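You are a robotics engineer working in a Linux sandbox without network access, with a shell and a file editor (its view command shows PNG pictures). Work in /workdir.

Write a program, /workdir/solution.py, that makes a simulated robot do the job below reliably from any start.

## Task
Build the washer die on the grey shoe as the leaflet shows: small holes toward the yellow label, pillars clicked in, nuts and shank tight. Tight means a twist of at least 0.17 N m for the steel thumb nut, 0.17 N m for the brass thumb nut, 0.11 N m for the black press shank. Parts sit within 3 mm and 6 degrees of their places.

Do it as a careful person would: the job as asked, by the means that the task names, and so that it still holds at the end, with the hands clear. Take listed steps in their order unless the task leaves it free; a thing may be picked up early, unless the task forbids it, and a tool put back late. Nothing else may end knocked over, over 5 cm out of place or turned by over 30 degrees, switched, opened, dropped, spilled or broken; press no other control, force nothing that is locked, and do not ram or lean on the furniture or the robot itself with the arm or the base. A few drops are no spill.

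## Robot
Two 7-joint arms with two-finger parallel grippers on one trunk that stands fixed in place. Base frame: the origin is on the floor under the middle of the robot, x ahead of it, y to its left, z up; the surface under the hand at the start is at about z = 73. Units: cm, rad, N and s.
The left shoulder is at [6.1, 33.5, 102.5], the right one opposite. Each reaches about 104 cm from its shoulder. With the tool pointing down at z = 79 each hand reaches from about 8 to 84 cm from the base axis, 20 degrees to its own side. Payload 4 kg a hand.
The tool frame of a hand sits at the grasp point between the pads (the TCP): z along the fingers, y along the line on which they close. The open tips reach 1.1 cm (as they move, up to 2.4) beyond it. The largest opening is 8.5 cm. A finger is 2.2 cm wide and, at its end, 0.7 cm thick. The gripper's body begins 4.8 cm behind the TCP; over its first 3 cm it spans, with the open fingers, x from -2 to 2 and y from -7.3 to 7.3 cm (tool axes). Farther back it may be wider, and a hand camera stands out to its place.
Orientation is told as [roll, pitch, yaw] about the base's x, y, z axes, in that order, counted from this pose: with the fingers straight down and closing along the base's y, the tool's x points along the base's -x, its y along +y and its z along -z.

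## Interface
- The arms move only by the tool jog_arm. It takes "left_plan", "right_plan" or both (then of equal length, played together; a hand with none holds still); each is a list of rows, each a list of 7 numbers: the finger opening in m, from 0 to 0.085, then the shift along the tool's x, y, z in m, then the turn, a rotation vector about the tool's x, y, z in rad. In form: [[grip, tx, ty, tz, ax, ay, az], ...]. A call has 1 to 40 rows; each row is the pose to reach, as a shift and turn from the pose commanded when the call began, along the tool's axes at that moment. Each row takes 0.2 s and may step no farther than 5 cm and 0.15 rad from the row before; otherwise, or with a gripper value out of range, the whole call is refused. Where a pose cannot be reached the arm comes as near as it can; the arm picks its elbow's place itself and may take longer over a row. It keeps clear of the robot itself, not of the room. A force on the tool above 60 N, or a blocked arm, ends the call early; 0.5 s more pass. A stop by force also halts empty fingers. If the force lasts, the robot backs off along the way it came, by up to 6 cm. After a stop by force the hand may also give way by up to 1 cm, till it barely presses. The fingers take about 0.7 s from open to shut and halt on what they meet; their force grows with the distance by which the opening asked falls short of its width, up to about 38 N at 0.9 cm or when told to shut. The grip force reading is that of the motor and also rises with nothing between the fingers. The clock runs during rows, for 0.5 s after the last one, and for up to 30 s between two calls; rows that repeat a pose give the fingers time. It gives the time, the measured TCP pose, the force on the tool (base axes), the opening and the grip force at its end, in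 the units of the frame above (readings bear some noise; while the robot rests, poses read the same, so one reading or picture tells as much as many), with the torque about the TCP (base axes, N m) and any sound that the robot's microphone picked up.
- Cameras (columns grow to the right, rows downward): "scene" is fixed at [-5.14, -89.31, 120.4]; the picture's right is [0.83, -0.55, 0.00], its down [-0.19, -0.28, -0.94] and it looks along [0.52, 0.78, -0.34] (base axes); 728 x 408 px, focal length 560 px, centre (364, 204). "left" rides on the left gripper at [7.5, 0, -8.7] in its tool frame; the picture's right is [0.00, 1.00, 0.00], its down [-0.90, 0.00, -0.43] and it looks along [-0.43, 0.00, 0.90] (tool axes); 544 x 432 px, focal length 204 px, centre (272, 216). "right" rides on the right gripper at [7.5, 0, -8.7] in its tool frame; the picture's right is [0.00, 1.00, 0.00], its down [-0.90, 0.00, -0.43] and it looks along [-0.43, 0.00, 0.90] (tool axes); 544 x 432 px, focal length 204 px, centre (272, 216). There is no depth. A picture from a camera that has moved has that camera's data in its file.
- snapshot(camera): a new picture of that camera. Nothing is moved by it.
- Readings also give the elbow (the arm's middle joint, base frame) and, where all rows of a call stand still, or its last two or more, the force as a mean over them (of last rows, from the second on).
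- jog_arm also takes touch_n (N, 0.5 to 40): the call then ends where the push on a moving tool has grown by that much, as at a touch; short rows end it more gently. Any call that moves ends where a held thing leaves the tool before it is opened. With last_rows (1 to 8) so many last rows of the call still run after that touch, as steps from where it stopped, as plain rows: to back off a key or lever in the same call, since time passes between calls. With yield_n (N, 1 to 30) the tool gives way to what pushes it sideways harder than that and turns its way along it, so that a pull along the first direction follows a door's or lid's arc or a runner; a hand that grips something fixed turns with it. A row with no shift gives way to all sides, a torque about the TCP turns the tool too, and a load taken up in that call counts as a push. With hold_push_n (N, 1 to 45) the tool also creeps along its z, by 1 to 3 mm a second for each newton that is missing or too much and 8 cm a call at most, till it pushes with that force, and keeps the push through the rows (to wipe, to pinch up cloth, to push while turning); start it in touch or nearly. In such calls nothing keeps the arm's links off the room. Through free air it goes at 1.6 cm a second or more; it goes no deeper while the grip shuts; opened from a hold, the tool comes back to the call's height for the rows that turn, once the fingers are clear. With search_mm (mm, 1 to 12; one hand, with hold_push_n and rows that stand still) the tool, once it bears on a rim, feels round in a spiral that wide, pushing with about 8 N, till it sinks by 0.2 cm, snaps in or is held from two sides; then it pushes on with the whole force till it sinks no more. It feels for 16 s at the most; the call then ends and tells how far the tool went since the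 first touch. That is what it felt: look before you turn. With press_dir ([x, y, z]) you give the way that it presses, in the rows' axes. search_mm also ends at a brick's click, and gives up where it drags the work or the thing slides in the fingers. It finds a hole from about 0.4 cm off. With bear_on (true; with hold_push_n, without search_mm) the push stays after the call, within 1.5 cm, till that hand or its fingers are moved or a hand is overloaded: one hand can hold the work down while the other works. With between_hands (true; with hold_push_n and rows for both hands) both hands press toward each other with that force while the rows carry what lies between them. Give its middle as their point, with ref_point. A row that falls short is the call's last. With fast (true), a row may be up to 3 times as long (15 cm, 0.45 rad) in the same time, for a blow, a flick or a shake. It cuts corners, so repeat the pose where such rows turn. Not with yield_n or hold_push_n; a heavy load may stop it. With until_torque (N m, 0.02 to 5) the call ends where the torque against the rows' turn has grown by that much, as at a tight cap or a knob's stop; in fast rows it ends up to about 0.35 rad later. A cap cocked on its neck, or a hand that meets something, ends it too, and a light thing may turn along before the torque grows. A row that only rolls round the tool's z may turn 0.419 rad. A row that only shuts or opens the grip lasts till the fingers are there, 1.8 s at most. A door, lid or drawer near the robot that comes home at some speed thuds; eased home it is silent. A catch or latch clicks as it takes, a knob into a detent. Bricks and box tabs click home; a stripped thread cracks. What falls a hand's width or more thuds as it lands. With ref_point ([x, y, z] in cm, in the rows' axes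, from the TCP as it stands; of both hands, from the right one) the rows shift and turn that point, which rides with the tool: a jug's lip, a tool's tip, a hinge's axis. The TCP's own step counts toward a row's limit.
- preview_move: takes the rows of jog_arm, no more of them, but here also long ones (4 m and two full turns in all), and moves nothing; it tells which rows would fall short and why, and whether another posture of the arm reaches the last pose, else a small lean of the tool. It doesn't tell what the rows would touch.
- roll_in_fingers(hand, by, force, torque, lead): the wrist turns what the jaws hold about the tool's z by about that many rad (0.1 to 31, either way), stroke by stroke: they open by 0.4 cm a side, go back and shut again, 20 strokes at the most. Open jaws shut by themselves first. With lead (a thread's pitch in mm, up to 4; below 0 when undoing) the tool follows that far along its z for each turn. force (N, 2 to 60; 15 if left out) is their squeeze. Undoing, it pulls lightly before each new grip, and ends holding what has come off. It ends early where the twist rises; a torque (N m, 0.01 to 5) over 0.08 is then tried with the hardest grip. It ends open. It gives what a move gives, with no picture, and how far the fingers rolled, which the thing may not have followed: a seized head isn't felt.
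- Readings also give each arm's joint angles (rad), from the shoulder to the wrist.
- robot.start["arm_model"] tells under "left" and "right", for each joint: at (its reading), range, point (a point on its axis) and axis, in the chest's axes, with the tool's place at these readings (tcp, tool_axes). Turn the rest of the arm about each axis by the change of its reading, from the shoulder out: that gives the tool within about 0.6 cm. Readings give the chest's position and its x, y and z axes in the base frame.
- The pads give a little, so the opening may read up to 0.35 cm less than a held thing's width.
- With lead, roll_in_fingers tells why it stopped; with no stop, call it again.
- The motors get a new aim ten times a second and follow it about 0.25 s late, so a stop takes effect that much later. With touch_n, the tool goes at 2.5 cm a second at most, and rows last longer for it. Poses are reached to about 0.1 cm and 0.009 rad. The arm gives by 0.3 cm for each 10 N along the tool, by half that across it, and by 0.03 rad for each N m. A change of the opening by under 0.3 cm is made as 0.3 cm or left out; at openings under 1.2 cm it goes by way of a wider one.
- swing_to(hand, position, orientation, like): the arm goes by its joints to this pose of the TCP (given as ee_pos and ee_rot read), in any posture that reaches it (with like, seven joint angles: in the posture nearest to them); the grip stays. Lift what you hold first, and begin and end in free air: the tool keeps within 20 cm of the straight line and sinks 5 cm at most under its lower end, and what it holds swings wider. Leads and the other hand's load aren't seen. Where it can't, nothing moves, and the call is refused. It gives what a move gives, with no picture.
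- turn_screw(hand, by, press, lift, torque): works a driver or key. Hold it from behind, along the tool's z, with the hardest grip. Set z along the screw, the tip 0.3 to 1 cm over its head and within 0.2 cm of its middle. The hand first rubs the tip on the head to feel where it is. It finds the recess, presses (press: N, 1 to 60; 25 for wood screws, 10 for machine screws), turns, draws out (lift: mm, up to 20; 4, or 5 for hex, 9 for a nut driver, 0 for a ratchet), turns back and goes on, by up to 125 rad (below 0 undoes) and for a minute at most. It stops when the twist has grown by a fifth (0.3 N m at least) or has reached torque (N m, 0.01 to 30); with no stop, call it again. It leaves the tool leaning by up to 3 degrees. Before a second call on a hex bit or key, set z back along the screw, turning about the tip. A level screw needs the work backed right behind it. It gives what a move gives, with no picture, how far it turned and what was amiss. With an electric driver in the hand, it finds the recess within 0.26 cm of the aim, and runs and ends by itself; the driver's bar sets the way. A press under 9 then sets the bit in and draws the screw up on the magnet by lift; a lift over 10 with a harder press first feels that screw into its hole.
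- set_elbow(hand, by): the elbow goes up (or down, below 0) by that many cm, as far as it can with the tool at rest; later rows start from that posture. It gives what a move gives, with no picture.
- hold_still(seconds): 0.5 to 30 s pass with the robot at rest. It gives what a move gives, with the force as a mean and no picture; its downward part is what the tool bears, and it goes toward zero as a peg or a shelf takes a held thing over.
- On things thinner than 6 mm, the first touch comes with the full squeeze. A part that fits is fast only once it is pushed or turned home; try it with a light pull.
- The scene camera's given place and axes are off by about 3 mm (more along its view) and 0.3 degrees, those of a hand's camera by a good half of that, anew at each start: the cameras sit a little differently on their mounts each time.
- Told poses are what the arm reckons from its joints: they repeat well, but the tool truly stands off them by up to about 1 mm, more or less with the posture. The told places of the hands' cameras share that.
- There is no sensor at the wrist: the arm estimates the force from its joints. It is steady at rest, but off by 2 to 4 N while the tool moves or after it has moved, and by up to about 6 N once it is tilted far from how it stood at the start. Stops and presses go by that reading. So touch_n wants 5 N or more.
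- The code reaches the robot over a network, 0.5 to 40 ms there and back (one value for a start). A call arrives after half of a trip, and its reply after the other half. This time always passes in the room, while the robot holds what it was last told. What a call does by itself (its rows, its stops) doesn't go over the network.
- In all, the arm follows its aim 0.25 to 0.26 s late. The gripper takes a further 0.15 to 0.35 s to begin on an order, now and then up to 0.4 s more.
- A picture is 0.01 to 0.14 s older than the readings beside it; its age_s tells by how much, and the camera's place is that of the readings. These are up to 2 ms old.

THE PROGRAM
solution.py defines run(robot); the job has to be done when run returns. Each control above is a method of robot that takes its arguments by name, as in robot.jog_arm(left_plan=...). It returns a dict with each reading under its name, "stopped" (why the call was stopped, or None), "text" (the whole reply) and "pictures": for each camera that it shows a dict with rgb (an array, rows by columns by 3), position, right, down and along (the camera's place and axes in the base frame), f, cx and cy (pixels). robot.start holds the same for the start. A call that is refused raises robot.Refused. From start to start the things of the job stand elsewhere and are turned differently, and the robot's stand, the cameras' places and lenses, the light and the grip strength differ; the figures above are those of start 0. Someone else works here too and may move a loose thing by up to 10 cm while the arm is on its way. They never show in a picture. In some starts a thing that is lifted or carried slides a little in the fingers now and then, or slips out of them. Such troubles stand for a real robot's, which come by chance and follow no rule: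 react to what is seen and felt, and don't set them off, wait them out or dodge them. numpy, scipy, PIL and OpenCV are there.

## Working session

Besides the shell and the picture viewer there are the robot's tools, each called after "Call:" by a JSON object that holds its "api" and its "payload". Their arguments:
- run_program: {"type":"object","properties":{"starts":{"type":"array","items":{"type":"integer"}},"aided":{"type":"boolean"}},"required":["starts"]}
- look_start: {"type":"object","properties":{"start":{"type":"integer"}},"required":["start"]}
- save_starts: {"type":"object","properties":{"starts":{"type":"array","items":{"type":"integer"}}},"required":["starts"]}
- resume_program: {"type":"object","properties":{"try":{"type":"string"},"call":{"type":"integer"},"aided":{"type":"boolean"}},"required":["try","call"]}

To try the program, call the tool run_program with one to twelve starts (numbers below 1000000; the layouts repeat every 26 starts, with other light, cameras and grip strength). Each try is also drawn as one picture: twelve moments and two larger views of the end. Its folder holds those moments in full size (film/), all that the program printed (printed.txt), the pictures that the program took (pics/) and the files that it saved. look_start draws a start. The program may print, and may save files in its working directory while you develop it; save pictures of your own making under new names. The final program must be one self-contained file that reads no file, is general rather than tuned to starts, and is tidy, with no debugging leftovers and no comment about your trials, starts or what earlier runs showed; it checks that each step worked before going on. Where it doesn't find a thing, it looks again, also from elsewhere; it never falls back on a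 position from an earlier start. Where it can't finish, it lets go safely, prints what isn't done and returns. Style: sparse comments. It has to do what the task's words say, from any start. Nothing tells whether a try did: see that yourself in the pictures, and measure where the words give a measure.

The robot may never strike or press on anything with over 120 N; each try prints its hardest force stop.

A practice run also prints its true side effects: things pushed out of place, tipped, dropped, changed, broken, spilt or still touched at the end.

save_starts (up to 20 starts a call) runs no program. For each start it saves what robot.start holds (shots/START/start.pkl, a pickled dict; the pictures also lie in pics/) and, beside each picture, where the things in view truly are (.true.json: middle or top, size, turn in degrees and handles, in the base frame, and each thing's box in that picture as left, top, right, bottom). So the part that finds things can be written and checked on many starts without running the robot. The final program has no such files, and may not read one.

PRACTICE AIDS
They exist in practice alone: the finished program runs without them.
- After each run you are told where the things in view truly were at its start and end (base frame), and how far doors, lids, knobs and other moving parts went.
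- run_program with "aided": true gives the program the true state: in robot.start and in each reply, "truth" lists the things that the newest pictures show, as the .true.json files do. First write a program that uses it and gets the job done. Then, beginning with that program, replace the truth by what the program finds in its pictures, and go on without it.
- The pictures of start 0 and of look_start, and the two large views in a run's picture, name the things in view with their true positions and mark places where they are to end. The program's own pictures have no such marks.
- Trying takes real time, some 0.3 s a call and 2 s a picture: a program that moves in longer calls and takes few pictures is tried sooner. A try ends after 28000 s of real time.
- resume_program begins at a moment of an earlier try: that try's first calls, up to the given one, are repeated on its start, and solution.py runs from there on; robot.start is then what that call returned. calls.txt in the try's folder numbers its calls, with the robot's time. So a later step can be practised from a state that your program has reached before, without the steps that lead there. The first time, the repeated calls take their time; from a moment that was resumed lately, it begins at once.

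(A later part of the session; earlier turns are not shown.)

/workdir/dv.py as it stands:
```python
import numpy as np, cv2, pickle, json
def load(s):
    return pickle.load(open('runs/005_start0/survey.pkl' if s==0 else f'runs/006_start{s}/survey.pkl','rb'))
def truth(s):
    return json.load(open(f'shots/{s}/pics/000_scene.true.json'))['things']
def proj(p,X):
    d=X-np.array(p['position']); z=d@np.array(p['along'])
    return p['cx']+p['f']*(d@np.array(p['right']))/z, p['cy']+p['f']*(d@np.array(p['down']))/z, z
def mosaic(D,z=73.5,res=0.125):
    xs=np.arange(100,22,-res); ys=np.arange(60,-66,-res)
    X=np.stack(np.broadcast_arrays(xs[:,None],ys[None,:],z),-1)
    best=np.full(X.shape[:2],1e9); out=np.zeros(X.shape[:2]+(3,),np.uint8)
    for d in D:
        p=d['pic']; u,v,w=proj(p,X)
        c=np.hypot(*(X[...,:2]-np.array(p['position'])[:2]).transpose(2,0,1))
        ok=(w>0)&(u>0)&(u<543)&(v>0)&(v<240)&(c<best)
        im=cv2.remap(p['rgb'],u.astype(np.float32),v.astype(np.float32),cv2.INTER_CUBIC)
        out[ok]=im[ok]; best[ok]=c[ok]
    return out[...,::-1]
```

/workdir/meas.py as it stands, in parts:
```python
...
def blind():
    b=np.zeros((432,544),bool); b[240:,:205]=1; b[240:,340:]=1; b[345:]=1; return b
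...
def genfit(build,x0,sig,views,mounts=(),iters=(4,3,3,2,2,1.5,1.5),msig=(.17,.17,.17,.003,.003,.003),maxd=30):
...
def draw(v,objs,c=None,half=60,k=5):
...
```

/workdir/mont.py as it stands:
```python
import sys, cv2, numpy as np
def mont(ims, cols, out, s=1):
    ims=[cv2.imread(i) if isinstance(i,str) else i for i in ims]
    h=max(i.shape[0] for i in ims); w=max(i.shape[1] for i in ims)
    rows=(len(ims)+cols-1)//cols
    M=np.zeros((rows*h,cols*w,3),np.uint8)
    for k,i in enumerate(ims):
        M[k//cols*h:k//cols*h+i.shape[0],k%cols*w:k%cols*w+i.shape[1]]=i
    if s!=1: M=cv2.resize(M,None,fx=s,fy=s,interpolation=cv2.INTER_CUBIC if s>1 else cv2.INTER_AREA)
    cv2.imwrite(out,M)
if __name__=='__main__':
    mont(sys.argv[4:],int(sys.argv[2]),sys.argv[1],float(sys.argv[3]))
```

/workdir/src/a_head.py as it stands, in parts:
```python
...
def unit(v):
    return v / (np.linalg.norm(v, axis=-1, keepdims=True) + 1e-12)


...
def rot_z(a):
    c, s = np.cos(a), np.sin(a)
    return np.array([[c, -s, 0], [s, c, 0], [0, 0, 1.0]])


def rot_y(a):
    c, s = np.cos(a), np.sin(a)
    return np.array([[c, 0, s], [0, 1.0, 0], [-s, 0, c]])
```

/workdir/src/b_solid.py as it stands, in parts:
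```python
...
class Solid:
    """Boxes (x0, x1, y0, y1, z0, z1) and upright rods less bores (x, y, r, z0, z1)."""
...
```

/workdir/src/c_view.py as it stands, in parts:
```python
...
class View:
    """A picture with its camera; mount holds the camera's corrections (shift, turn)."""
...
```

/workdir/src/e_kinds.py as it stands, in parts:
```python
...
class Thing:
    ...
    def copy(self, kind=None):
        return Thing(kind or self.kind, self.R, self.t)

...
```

View /workdir/start0/pics/000_scene.png

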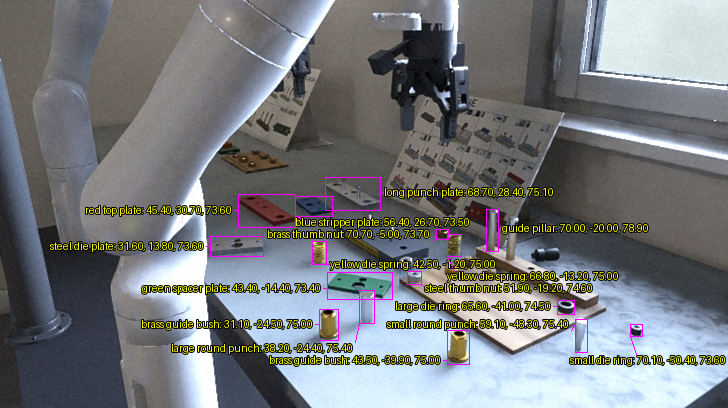

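```bash
cd /workdir && python3 -c "
from dv import *
from mont import mont
ims=[mosaic(load(s),res=0.16) for s in (0,6,8,10)]
mont(ims,2,'v/a.png')
print(ims[0].shape)
"; cat meas.py; ls runs/008_start0 runs/008_start0/pics; sed -n 1,200p runs/008_start0/log.txt | cut -c1-220 | tail -60
```

```text
(488, 788, 3)
# offline dimension measurement
import json,glob,pickle
for f in ['a_head','b_solid','c_view']: exec(open(f'src/{f}.py').read())
from dv import load,truth
def blind():
    b=np.zeros((432,544),bool); b[240:,:205]=1; b[240:,340:]=1; b[345:]=1; return b
def closeups(run,side):
    out=[]
    for j in sorted(glob.glob(f'runs/{run}/pics/*_{side}.json'))[1:]:
        p=json.load(open(j)); p['rgb']=cv2.imread(j[:-4]+'png')[...,::-1].copy(); out.append(p)
    return out
def genfit(build,x0,sig,views,mounts=(),iters=(4,3,3,2,2,1.5,1.5),msig=(.17,.17,.17,.003,.003,.003),maxd=30):
    # build(x)-> list of (solid,R,t)
    x=np.array(x0,float); sig=np.array(sig,float); nx=len(x); nm=6*len(mounts)
    for reach in iters:
        objs=build(x); pert=[]
        for k in range(nx):
            y=x.copy(); y[k]+=1e-5; pert.append(build(y))
        J=[];r=[];w=[]
        for v in views:
            v.update()
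            for i,(S,R,t) in enumerate(objs):
                if np.linalg.norm(t-v.eye)>maxd: continue
                e=(v.eye-t)@R; p,T=S.all_edges(e); P=p@R.T+t
                ok=~S.hides(p,e)&v.shows(P)
                if ok.sum()<5: continue
                n,o,s=v.edge_offsets(P[ok],T[ok]@R.T,reach); uv=v.project(P[ok]); j=np.zeros((ok.sum(),nx+nm))
                for k in range(nx):
                    S2,R2,t2=pert[k][i]; p2=S2.all_edges(e)[0]
                    if len(p2)!=len(p): continue
                    j[:,k]=((v.project(p2[ok]@R2.T+t2)-uv)*n).sum(1)/1e-5
                for m,mt in enumerate(mounts):
                    if mt is v.mount:
                        for k in range(6):
                            mt[k]+=1e-5; v.update(); j[:,nx+6*m+k]=((v.project(P[ok])-uv)*n).sum(1)/1e-5; mt[k]-=1e-5
                        v.update()
                J.append(j); r.append(o); w.append(s)
        J=np.vstack(J); r=np.concatenate(r); w=np.concatenate(w)
        ps=np.r_[sig,np.tile(msig,len(mounts))]; cur=np.r_[x-x0,np.ravel(mounts)]; d=np.zeros(nx+nm)
        for _ in range(5):
            ww=w/(1+((r-J@d)/(0.25*reach))**2)
            H=J.T@(J*ww[:,None])+np.diag(1/ps**2); d=np.linalg.solve(H,J.T@(ww*r)-cur/ps**2)
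        x+=d[:nx]
        for m,mt in enumerate(mounts): mt+=d[nx+6*m:nx+6*m+6]
    for v in views: v.update()
    print('n',len(r),'medres',np.median(abs(r[w>.5])).round(2))
    return x
def draw(v,objs,c=None,half=60,k=5):
    uv0=v.project(objs[0][0].middle@objs[0][1].T+objs[0][2] if c is None else c)
    M=np.array([[k,0,-k*(uv0[0]-half)],[0,k,-k*(uv0[1]-half)]])
    im=cv2.warpAffine(v.rgb[...,::-1].copy(),M,(2*half*k,2*half*k),flags=cv2.INTER_CUBIC)
    for S,R,t in objs:
        p,_=S.edges((v.eye-t)@R)
        for q in v.project(p@R.T+t)@M[:,:2].T+M[:,2]: cv2.circle(im,(int(round(q[0])),int(round(q[1]))),1,(255,0,255),-1)
    return im
runs/008_start0:
calls.txt
film
film.png
log.txt
pics
printed.txt
solution.py

runs/008_start0/pics:
000_left.json
000_left.png
000_right.json
000_right.png
000_scene.json
000_scene.png
018_left.json
018_left.png
039_right.json
039_right.png
061_right.json
061_right.png
084_left.json
084_left.png
109_right.json
109_right.png
130_right.json
130_right.png
149_right.json
149_right.png
    #68 l swing  [34.96 40.02 97.94] F [ 1.8 -0.4  0.7] w 6.27 0.1 
PICK nut
    #69 r jog_a  [ 34.97 -39.97  97.95] F [ 1.9  0.  -1.3] w 3.95 0.1 
    #70 r swing  [ 51.89 -19.17  93.92] F [1.7 0.2 1.2] w 3.95 0.1 
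    #71 r jog_a  [ 51.97 -19.27  78.64] F [1.8 0.8 0.3] w 3.95 0.2 
    #72 r jog_a {'touch_n': 6} [ 51.92 -19.22  76.63] F [ 1.9 -0.3  0.8] w 3.95 0.0 
    #73 r jog_a  [ 51.92 -19.22  76.63] F [1.9 0.1 1.2] w 2.41 37.9 
    #74 r jog_a  [ 51.96 -19.21  78.48] F [ 2.7 -0.4  1. ] w 2.41 37.8 
PUT nut seat z 80.08 first 80.88
    #75 r jog_a  [ 51.91 -19.21  93.98] F [ 1.1 -0.4 -1.2] w 2.41 38.1 
    #76 r swing  [57.19 -4.97 93.99] F [ 2.  -0.6  0.4] w 2.41 38.2 
    #77 r jog_a  [57.2  -5.03 81.23] F [2.  0.4 0.2] w 2.41 38.2 
    #78 r jog_a {'touch_n': 6} [57.18 -5.01 80.89] F [ 1.4 -1.2  0.5] w 2.35 38.1 stopped in row 4 (right hand): touch
    #79 r jog_a {'hold_push_n': 10, 'search_mm': 4} [57.19 -4.95 80.72] F [2.8 0.5 7.5] w 2.32 38.1 the right tool went since the first touch: [0.01, 0.05, -0.17]
    #80 r roll_ {'by': 25, 'lead': 1.5, 'torque': 0.25} [57.25 -4.96 80.48] F [ 2.6 -0.6  1.6] w 3.53 0.1 fingers rolled: 16.93 | strokes: 6
    #81 r roll_ {'by': 25, 'lead': 1.5, 'torque': 0.25} [57.18 -4.95 80.25] F [0.6 1.4 0.4] w 3.53 0.0 fingers rolled: 15.708 | strokes: 6
    #82 r jog_a  [57.18 -4.95 80.25] F [0.8 1.5 0.4] w 3.25 0.1 
    #83 r jog_a  [57.17 -4.96 86.26] F [ 2.6 -0.2  0. ] w 3.25 0.1 
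PICK pillar
    #85 r jog_a  [57.17 -4.93 86.23] F [ 2.7 -0.1 -0.1] w 3.25 0.1 
    #86 r jog_a  [57.15 -4.92 97.01] F [4.4 1.6 0.7] w 3.25 0.0 
    #87 r swing  [ 63.6  -12.49  96.96] F [2.  1.5 0.7] w 3.25 0.0 
    #88 r swing  [ 70.01 -19.98  96.98] F [ 1.9  2.6 -1.3] w 3.25 0.1 
    #89 r jog_a  [ 70.03 -19.96  85.29] F [ 1.5 -0.3  0.3] w 3.25 0.0 
    #90 r jog_a {'touch_n': 6} [ 69.98 -19.96  83.32] F [ 1.2 -0.5  1.1] w 3.25 0.0 
    #91 r jog_a  [ 70.03 -19.97  83.34] F [0.9 0.3 1.1] w 1.6 37.8 
    #92 r jog_a  [ 70.06 -19.96  85.35] F [ 2.1  0.6 -1.5] w 1.6 37.7 
PUT pillar seat z 82.81 first 84.61
    #93 r jog_a  [ 69.94 -20.    96.98] F [ 2.1 -0.8 -3.1] w 1.6 37.9 
    #94 r swing  [57.24 -8.98 97.05] F [ 2.4 -0.1 -2.3] w 1.6 38.2 
    #95 r jog_a  [57.25 -8.99 85.07] F [ 2.9  0.7 -0.4] w 1.6 38.1 
    #96 r jog_a {'touch_n': 6} [57.23 -9.   83.18] F [ 2.3  1.  -0.8] w 1.6 37.6 stopped in row 10 (right hand): touch
    #97 r jog_a {'hold_push_n': 10, 'search_mm': 4} [57.05 -9.09 83.04] F [2.8 0.  6.9] w 1.57 37.6 the right tool went since the first touch: [-0.17, -0.08, -0.12]
    #98 r jog_a {'touch_n': 8} [57.1  -9.07 83.03] F [ 1.6  0.3 12.2] w 1.57 38.1 
    #99 r jog_a {'hold_push_n': 20} [57.18 -8.98 83.01] F [ 0.4 -0.2 18.6] w 1.57 37.9 
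    #100 r jog_a {'hold_push_n': 40} [57.18 -8.8  79.02] F [-1.5 -1.4 23.6] w 1.57 37.9 heard: snap
    #101 r jog_a  [57.18 -8.8  79.02] F [ 1.1 -0.5 -1.1] w 2.41 0.0 
    #102 r jog_a  [56.88 -9.11 83.38] F [ 2.4  0.6 -1.7] w 2.41 0.0 
PICK pillar
    #104 r jog_a  [56.9  -9.11 83.39] F [ 2.3  1.2 -1.1] w 3.08 0.1 
    #105 r jog_a  [56.85 -9.09 96.86] F [2.2 0.8 0.6] w 3.08 0.0 
    #106 r swing  [ 70.04 -25.    96.98] F [ 1.4 -0.1  0.1] w 3.08 0.0 
    #107 r jog_a  [ 70.04 -25.01  85.44] F [-0.5  1.3  0.7] w 3.08 0.0 
    #108 r jog_a {'touch_n': 6} [ 70.   -24.91  83.29] F [1.2 1.1 0.3] w 3.08 0.1 
    #109 r jog_a  [ 70.   -24.92  83.29] F [1.2 1.2 0.7] w 1.6 38.0 
    #110 r jog_a  [ 69.99 -24.97  85.31] F [ 2.9  0.  -2.8] w 1.6 38.3 
PUT pillar seat z 82.81 first 84.61
    #111 r jog_a  [ 69.96 -25.03  96.98] F [ 2.5 -1.3 -2.2] w 1.6 37.6 
    #112 r swing  [57.24  6.96 96.99] F [ 2.   0.9 -1.4] w 1.6 37.1 
    #113 r jog_a  [57.21  6.97 85.  ] F [ 3.   0.  -2.4] w 1.6 37.8 
    #114 r jog_a {'touch_n': 6} [57.18  7.01 83.11] F [2.9 1.8 0.7] w 1.6 38.0 stopped in row 10 (right hand): touch
    #115 r jog_a {'hold_push_n': 10, 'search_mm': 4} [57.22  7.09 83.  ] F [-0.1 -2.8  6.3] w 1.57 37.5 the right tool went since the first touch: [0.0, 0.08, -0.12]
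    #116 r jog_a {'hold_push_n': 20} [57.19  7.04 82.79] F [-4.2 -5.8 19.5] w 1.57 37.4 heard: snap
    #117 r jog_a {'hold_push_n': 40} [57.18  7.62 78.77] F [-7.2 -2.9 26.3] w 1.57 37.7 
    #118 r jog_a  [57.18  7.62 78.77] F [ 0.  -0.5  0.7] w 2.41 0.1 
    #119 r jog_a  [57.17  7.2  82.86] F [ 1.1  1.2 -0.5] w 2.41 0.2 
    #121 r jog_a  [57.17  7.22 98.02] F [ 2.9  0.3 -0.1] w 2.41 0.0 
    #122 r swing  [51.62 -4.65 97.96] F [ 0.8  0.2 -2. ] w 2.41 0.1 
    #123 r swing  [ 46.05 -16.39  98.01] F [ 2.8 -0.3  1. ] w 2.41 0.1 
    #124 r swing  [ 35.   -40.05  97.92] F [ 2.1  0.7 -1. ] w 2.41 0.0 
```

View /workdir/v/a.png

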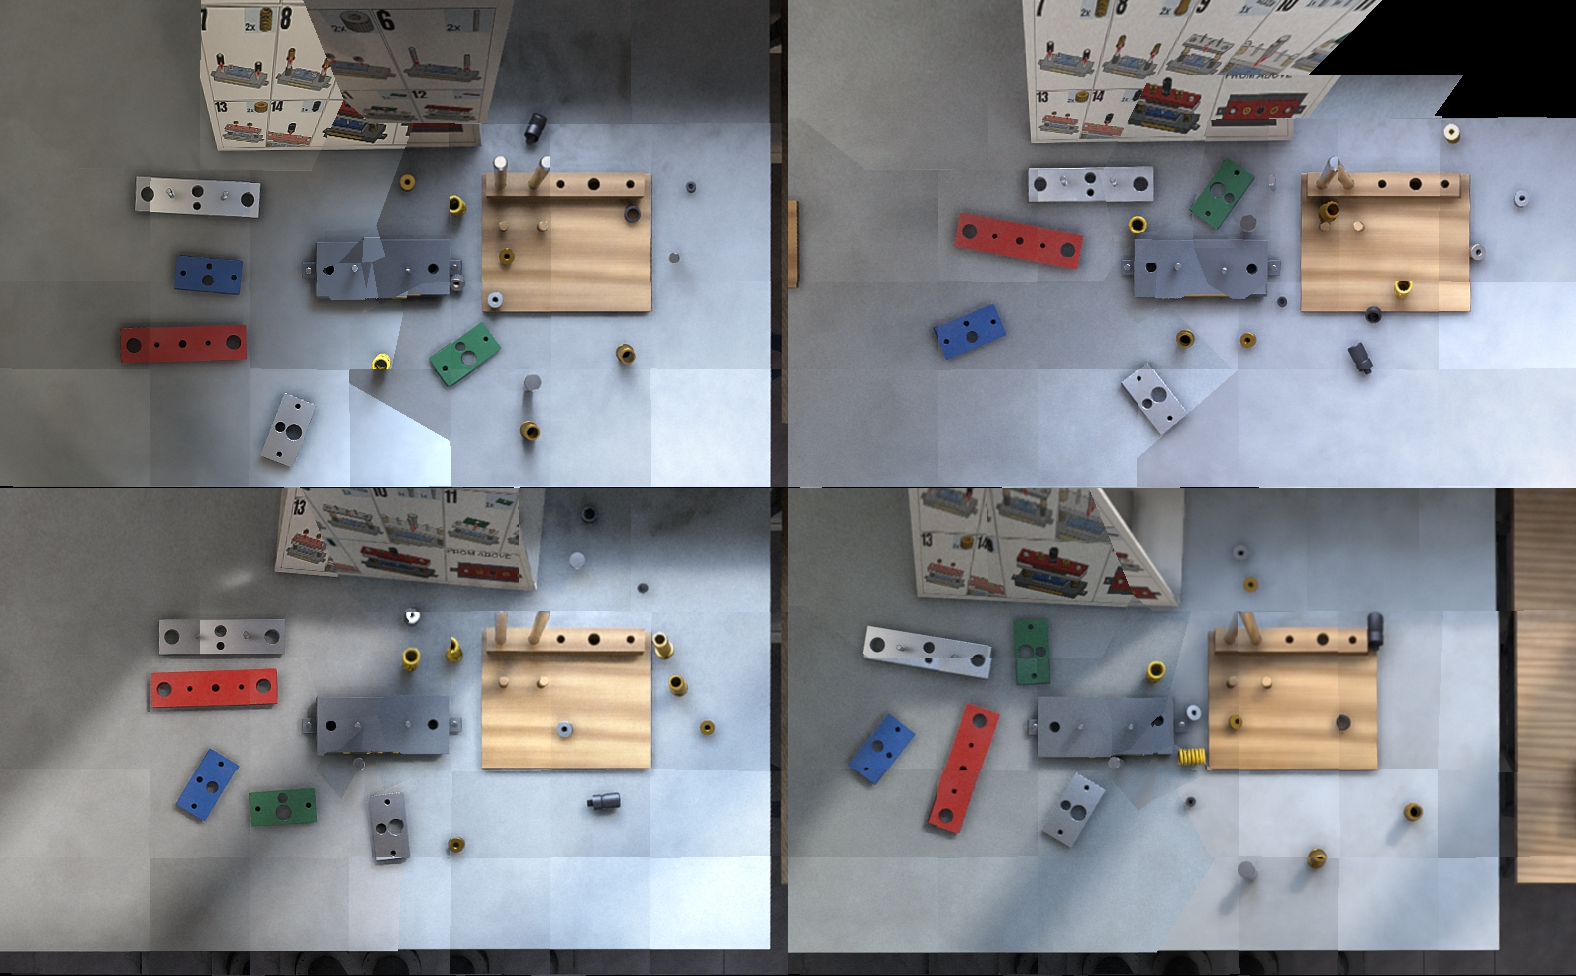

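```bash
cd /workdir && python3 -c "
from dv import *
from mont import mont
D=load(0)
for i,d in enumerate(D): print(i,d['side'],np.round(d['pic']['position'],0),np.round(d['pic']['along'],2))
" | awk '{printf "%s | ", $0} NR%2==0{print ""}'; python3 -c "
import cv2
from mont import mont
import pickle
ims=[]
for s in (0,6,10,3):
    S=pickle.load(open(f'/workdir/shots/{s}/start.pkl','rb'))
    ims.append(S['pictures']['scene']['rgb'][...,::-1].copy())
mont(ims,2,'/workdir/v/a.png')
"
```

```text
0 left [ 34.  44. 104.] [ 0.43 -0.   -0.9 ] | 1 left [ 34.  28. 104.] [ 0.43  0.   -0.9 ] | 
2 left [ 34.  12. 104.] [ 0.43  0.   -0.9 ] | 3 left [ 34.  -4. 104.] [ 0.43  0.   -0.9 ] | 
4 left [ 48.  -4. 104.] [ 0.43 -0.01 -0.9 ] | 5 left [ 48.  12. 104.] [ 0.43 -0.   -0.9 ] | 
6 left [ 48.  28. 104.] [ 0.43 -0.   -0.9 ] | 7 left [ 48.  44. 104.] [ 0.43  0.   -0.9 ] | 
8 left [ 62.  44. 104.] [ 0.43  0.   -0.9 ] | 9 left [ 62.  28. 104.] [ 0.44  0.   -0.9 ] | 
10 left [ 62.  12. 104.] [ 0.43  0.   -0.9 ] | 11 left [ 62.   4. 104.] [ 0.43 -0.01 -0.9 ] | 
12 left [ 65.   4. 104.] [ 0.55 -0.01 -0.83] | 13 left [ 72.  20. 104.] [ 0.74 -0.   -0.67] | 
14 left [ 72.  36. 104.] [ 0.75 -0.   -0.66] | 15 left [56.  2. 96.] [ 0.43  0.01 -0.9 ] | 
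16 left [56.  0. 96.] [ 0.    0.42 -0.91] | 17 left [60.  2. 96.] [-0.43 -0.   -0.9 ] | 
18 right [ 34. -52. 104.] [ 0.43 -0.   -0.9 ] | 19 right [ 34. -36. 104.] [ 0.43 -0.   -0.9 ] | 
20 right [ 34. -20. 104.] [ 0.43 -0.   -0.9 ] | 21 right [ 34.  -4. 104.] [ 0.43 -0.   -0.9 ] | 
22 right [ 48.  -4. 104.] [ 0.43 -0.   -0.9 ] | 23 right [ 48. -20. 104.] [ 0.44  0.   -0.9 ] | 
24 right [ 48. -36. 104.] [ 0.43  0.   -0.9 ] | 25 right [ 48. -52. 104.] [ 0.43  0.   -0.9 ] | 
26 right [ 62. -52. 104.] [ 0.43 -0.01 -0.9 ] | 27 right [ 62. -36. 104.] [ 0.43 -0.   -0.9 ] | 
28 right [ 62. -20. 104.] [ 0.43 -0.   -0.9 ] | 29 right [ 62.  -4. 104.] [ 0.43  0.   -0.9 ] | 
30 right [56.  2. 96.] [ 0.42  0.   -0.91] | 31 right [56.  0. 96.] [ 0.   -0.43 -0.9 ] | 
32 right [60.  2. 96.] [-0.44 -0.01 -0.9 ] | 33 right [ 86. -14. 108.] [-0.04  0.   -1.  ] | 
34 right [ 86. -32. 108.] [-0.05 -0.   -1.  ] | 35 right [ 86. -50. 108.] [-0.04  0.   -1.  ] | 
```

View /workdir/v/a.png

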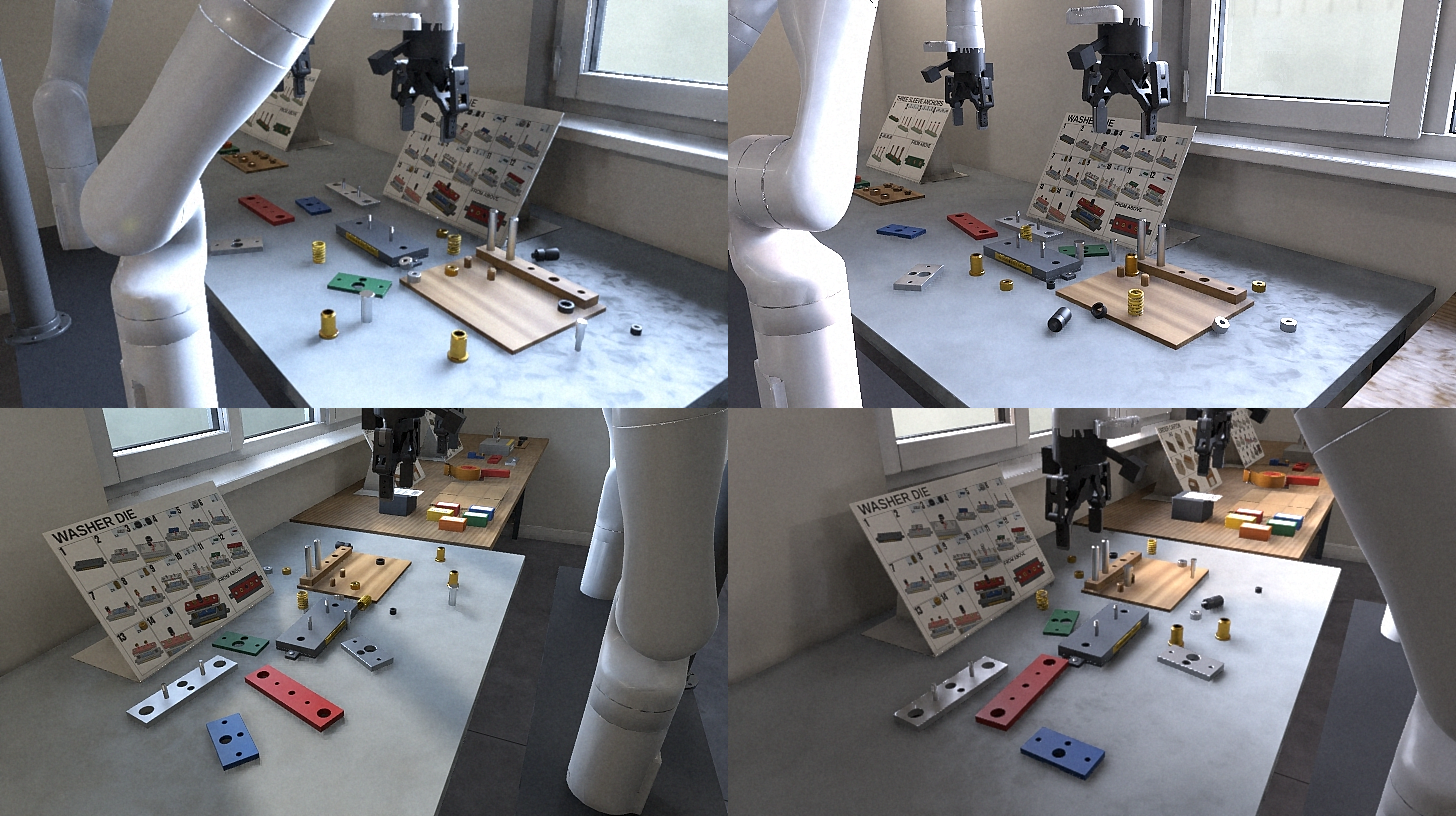

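```bash
cd /workdir && cat > m3.py <<'EOF'
from meas import *
from mont import mont
S=pickle.load(open('shots/10/start.pkl','rb')); v=View(S['pictures']['scene'],np.zeros(6))
def ray(u,w): return unit(v.axes@vec((u-363.5)/v.f,(w-203.5)/v.f,1))
def hit(u,w,z=73): r=ray(u,w); return v.eye+r*(z-v.eye[2])/r[2]
a,b=hit(137,272),hit(272,183); print(a,b,np.linalg.norm(a-b),hit(70,248))
e=unit(a-b)
for c,(u,w) in ((a,(45,125)),(b,(215,72))):
    r=ray(u,w); p=v.eye+r*((c-v.eye)@e)/(r@e); print(p,p-c)
out=[]
for s,x0 in ((10,[*((a+b)/2)[:2],np.arctan2(-e[0],e[1]),.45,21,27]),(0,[76.2,4.6,0,.45,21,27]),(6,[77.5,0,0,.45,21,27])):
    M={'left':np.zeros(6),'right':np.zeros(6)}; V=[View(d['pic'],M[d['side']],blind()) for d in load(s)]
    V.append(View(pickle.load(open(f'shots/{s}/start.pkl','rb'))['pictures']['scene'],np.zeros(6)))
    def build(x): return [(Solid([(0,.15,-x[4],x[4],0,x[5])],pitch=.5),rot_z(x[2])@rot_y(x[3]),vec(x[0],x[1],73))]
    x=genfit(build,x0,[3,3,.2,.2,3,3],V,iters=(12,10,8,6,4,3,2,2),maxd=150); print(s,x.round(3))
    for w in (V[-1],V[10]): out.append(draw(w,build(x),half=200,k=1))
mont(out,3,'v/a.png')
EOF
python3 m3.py
```

```text
[84.20851505 38.37795971 73.        ] [81.34394948 -2.85199047 73.        ] 41.32934220864156 [102.47016047  37.56991362  73.        ]
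[97.8420228 37.4307338 99.1078739] [13.63350774 -0.94722591 26.1078739 ]
[94.84931247 -3.79031316 99.16206727] [13.50536299 -0.93832269 26.16206727]
n 1295 medres 0.67
10 [ 8.2344e+01  1.8319e+01 -5.0000e-02  4.8800e-01  2.1138e+01  2.7112e+01]
n 1373 medres 0.52
0 [7.6697e+01 4.1610e+00 1.1000e-02 4.3200e-01 2.1099e+01 2.7019e+01]
n 1656 medres 0.46
6 [7.7794e+01 4.2000e-01 1.6000e-02 4.5800e-01 2.1135e+01 2.7047e+01]
```

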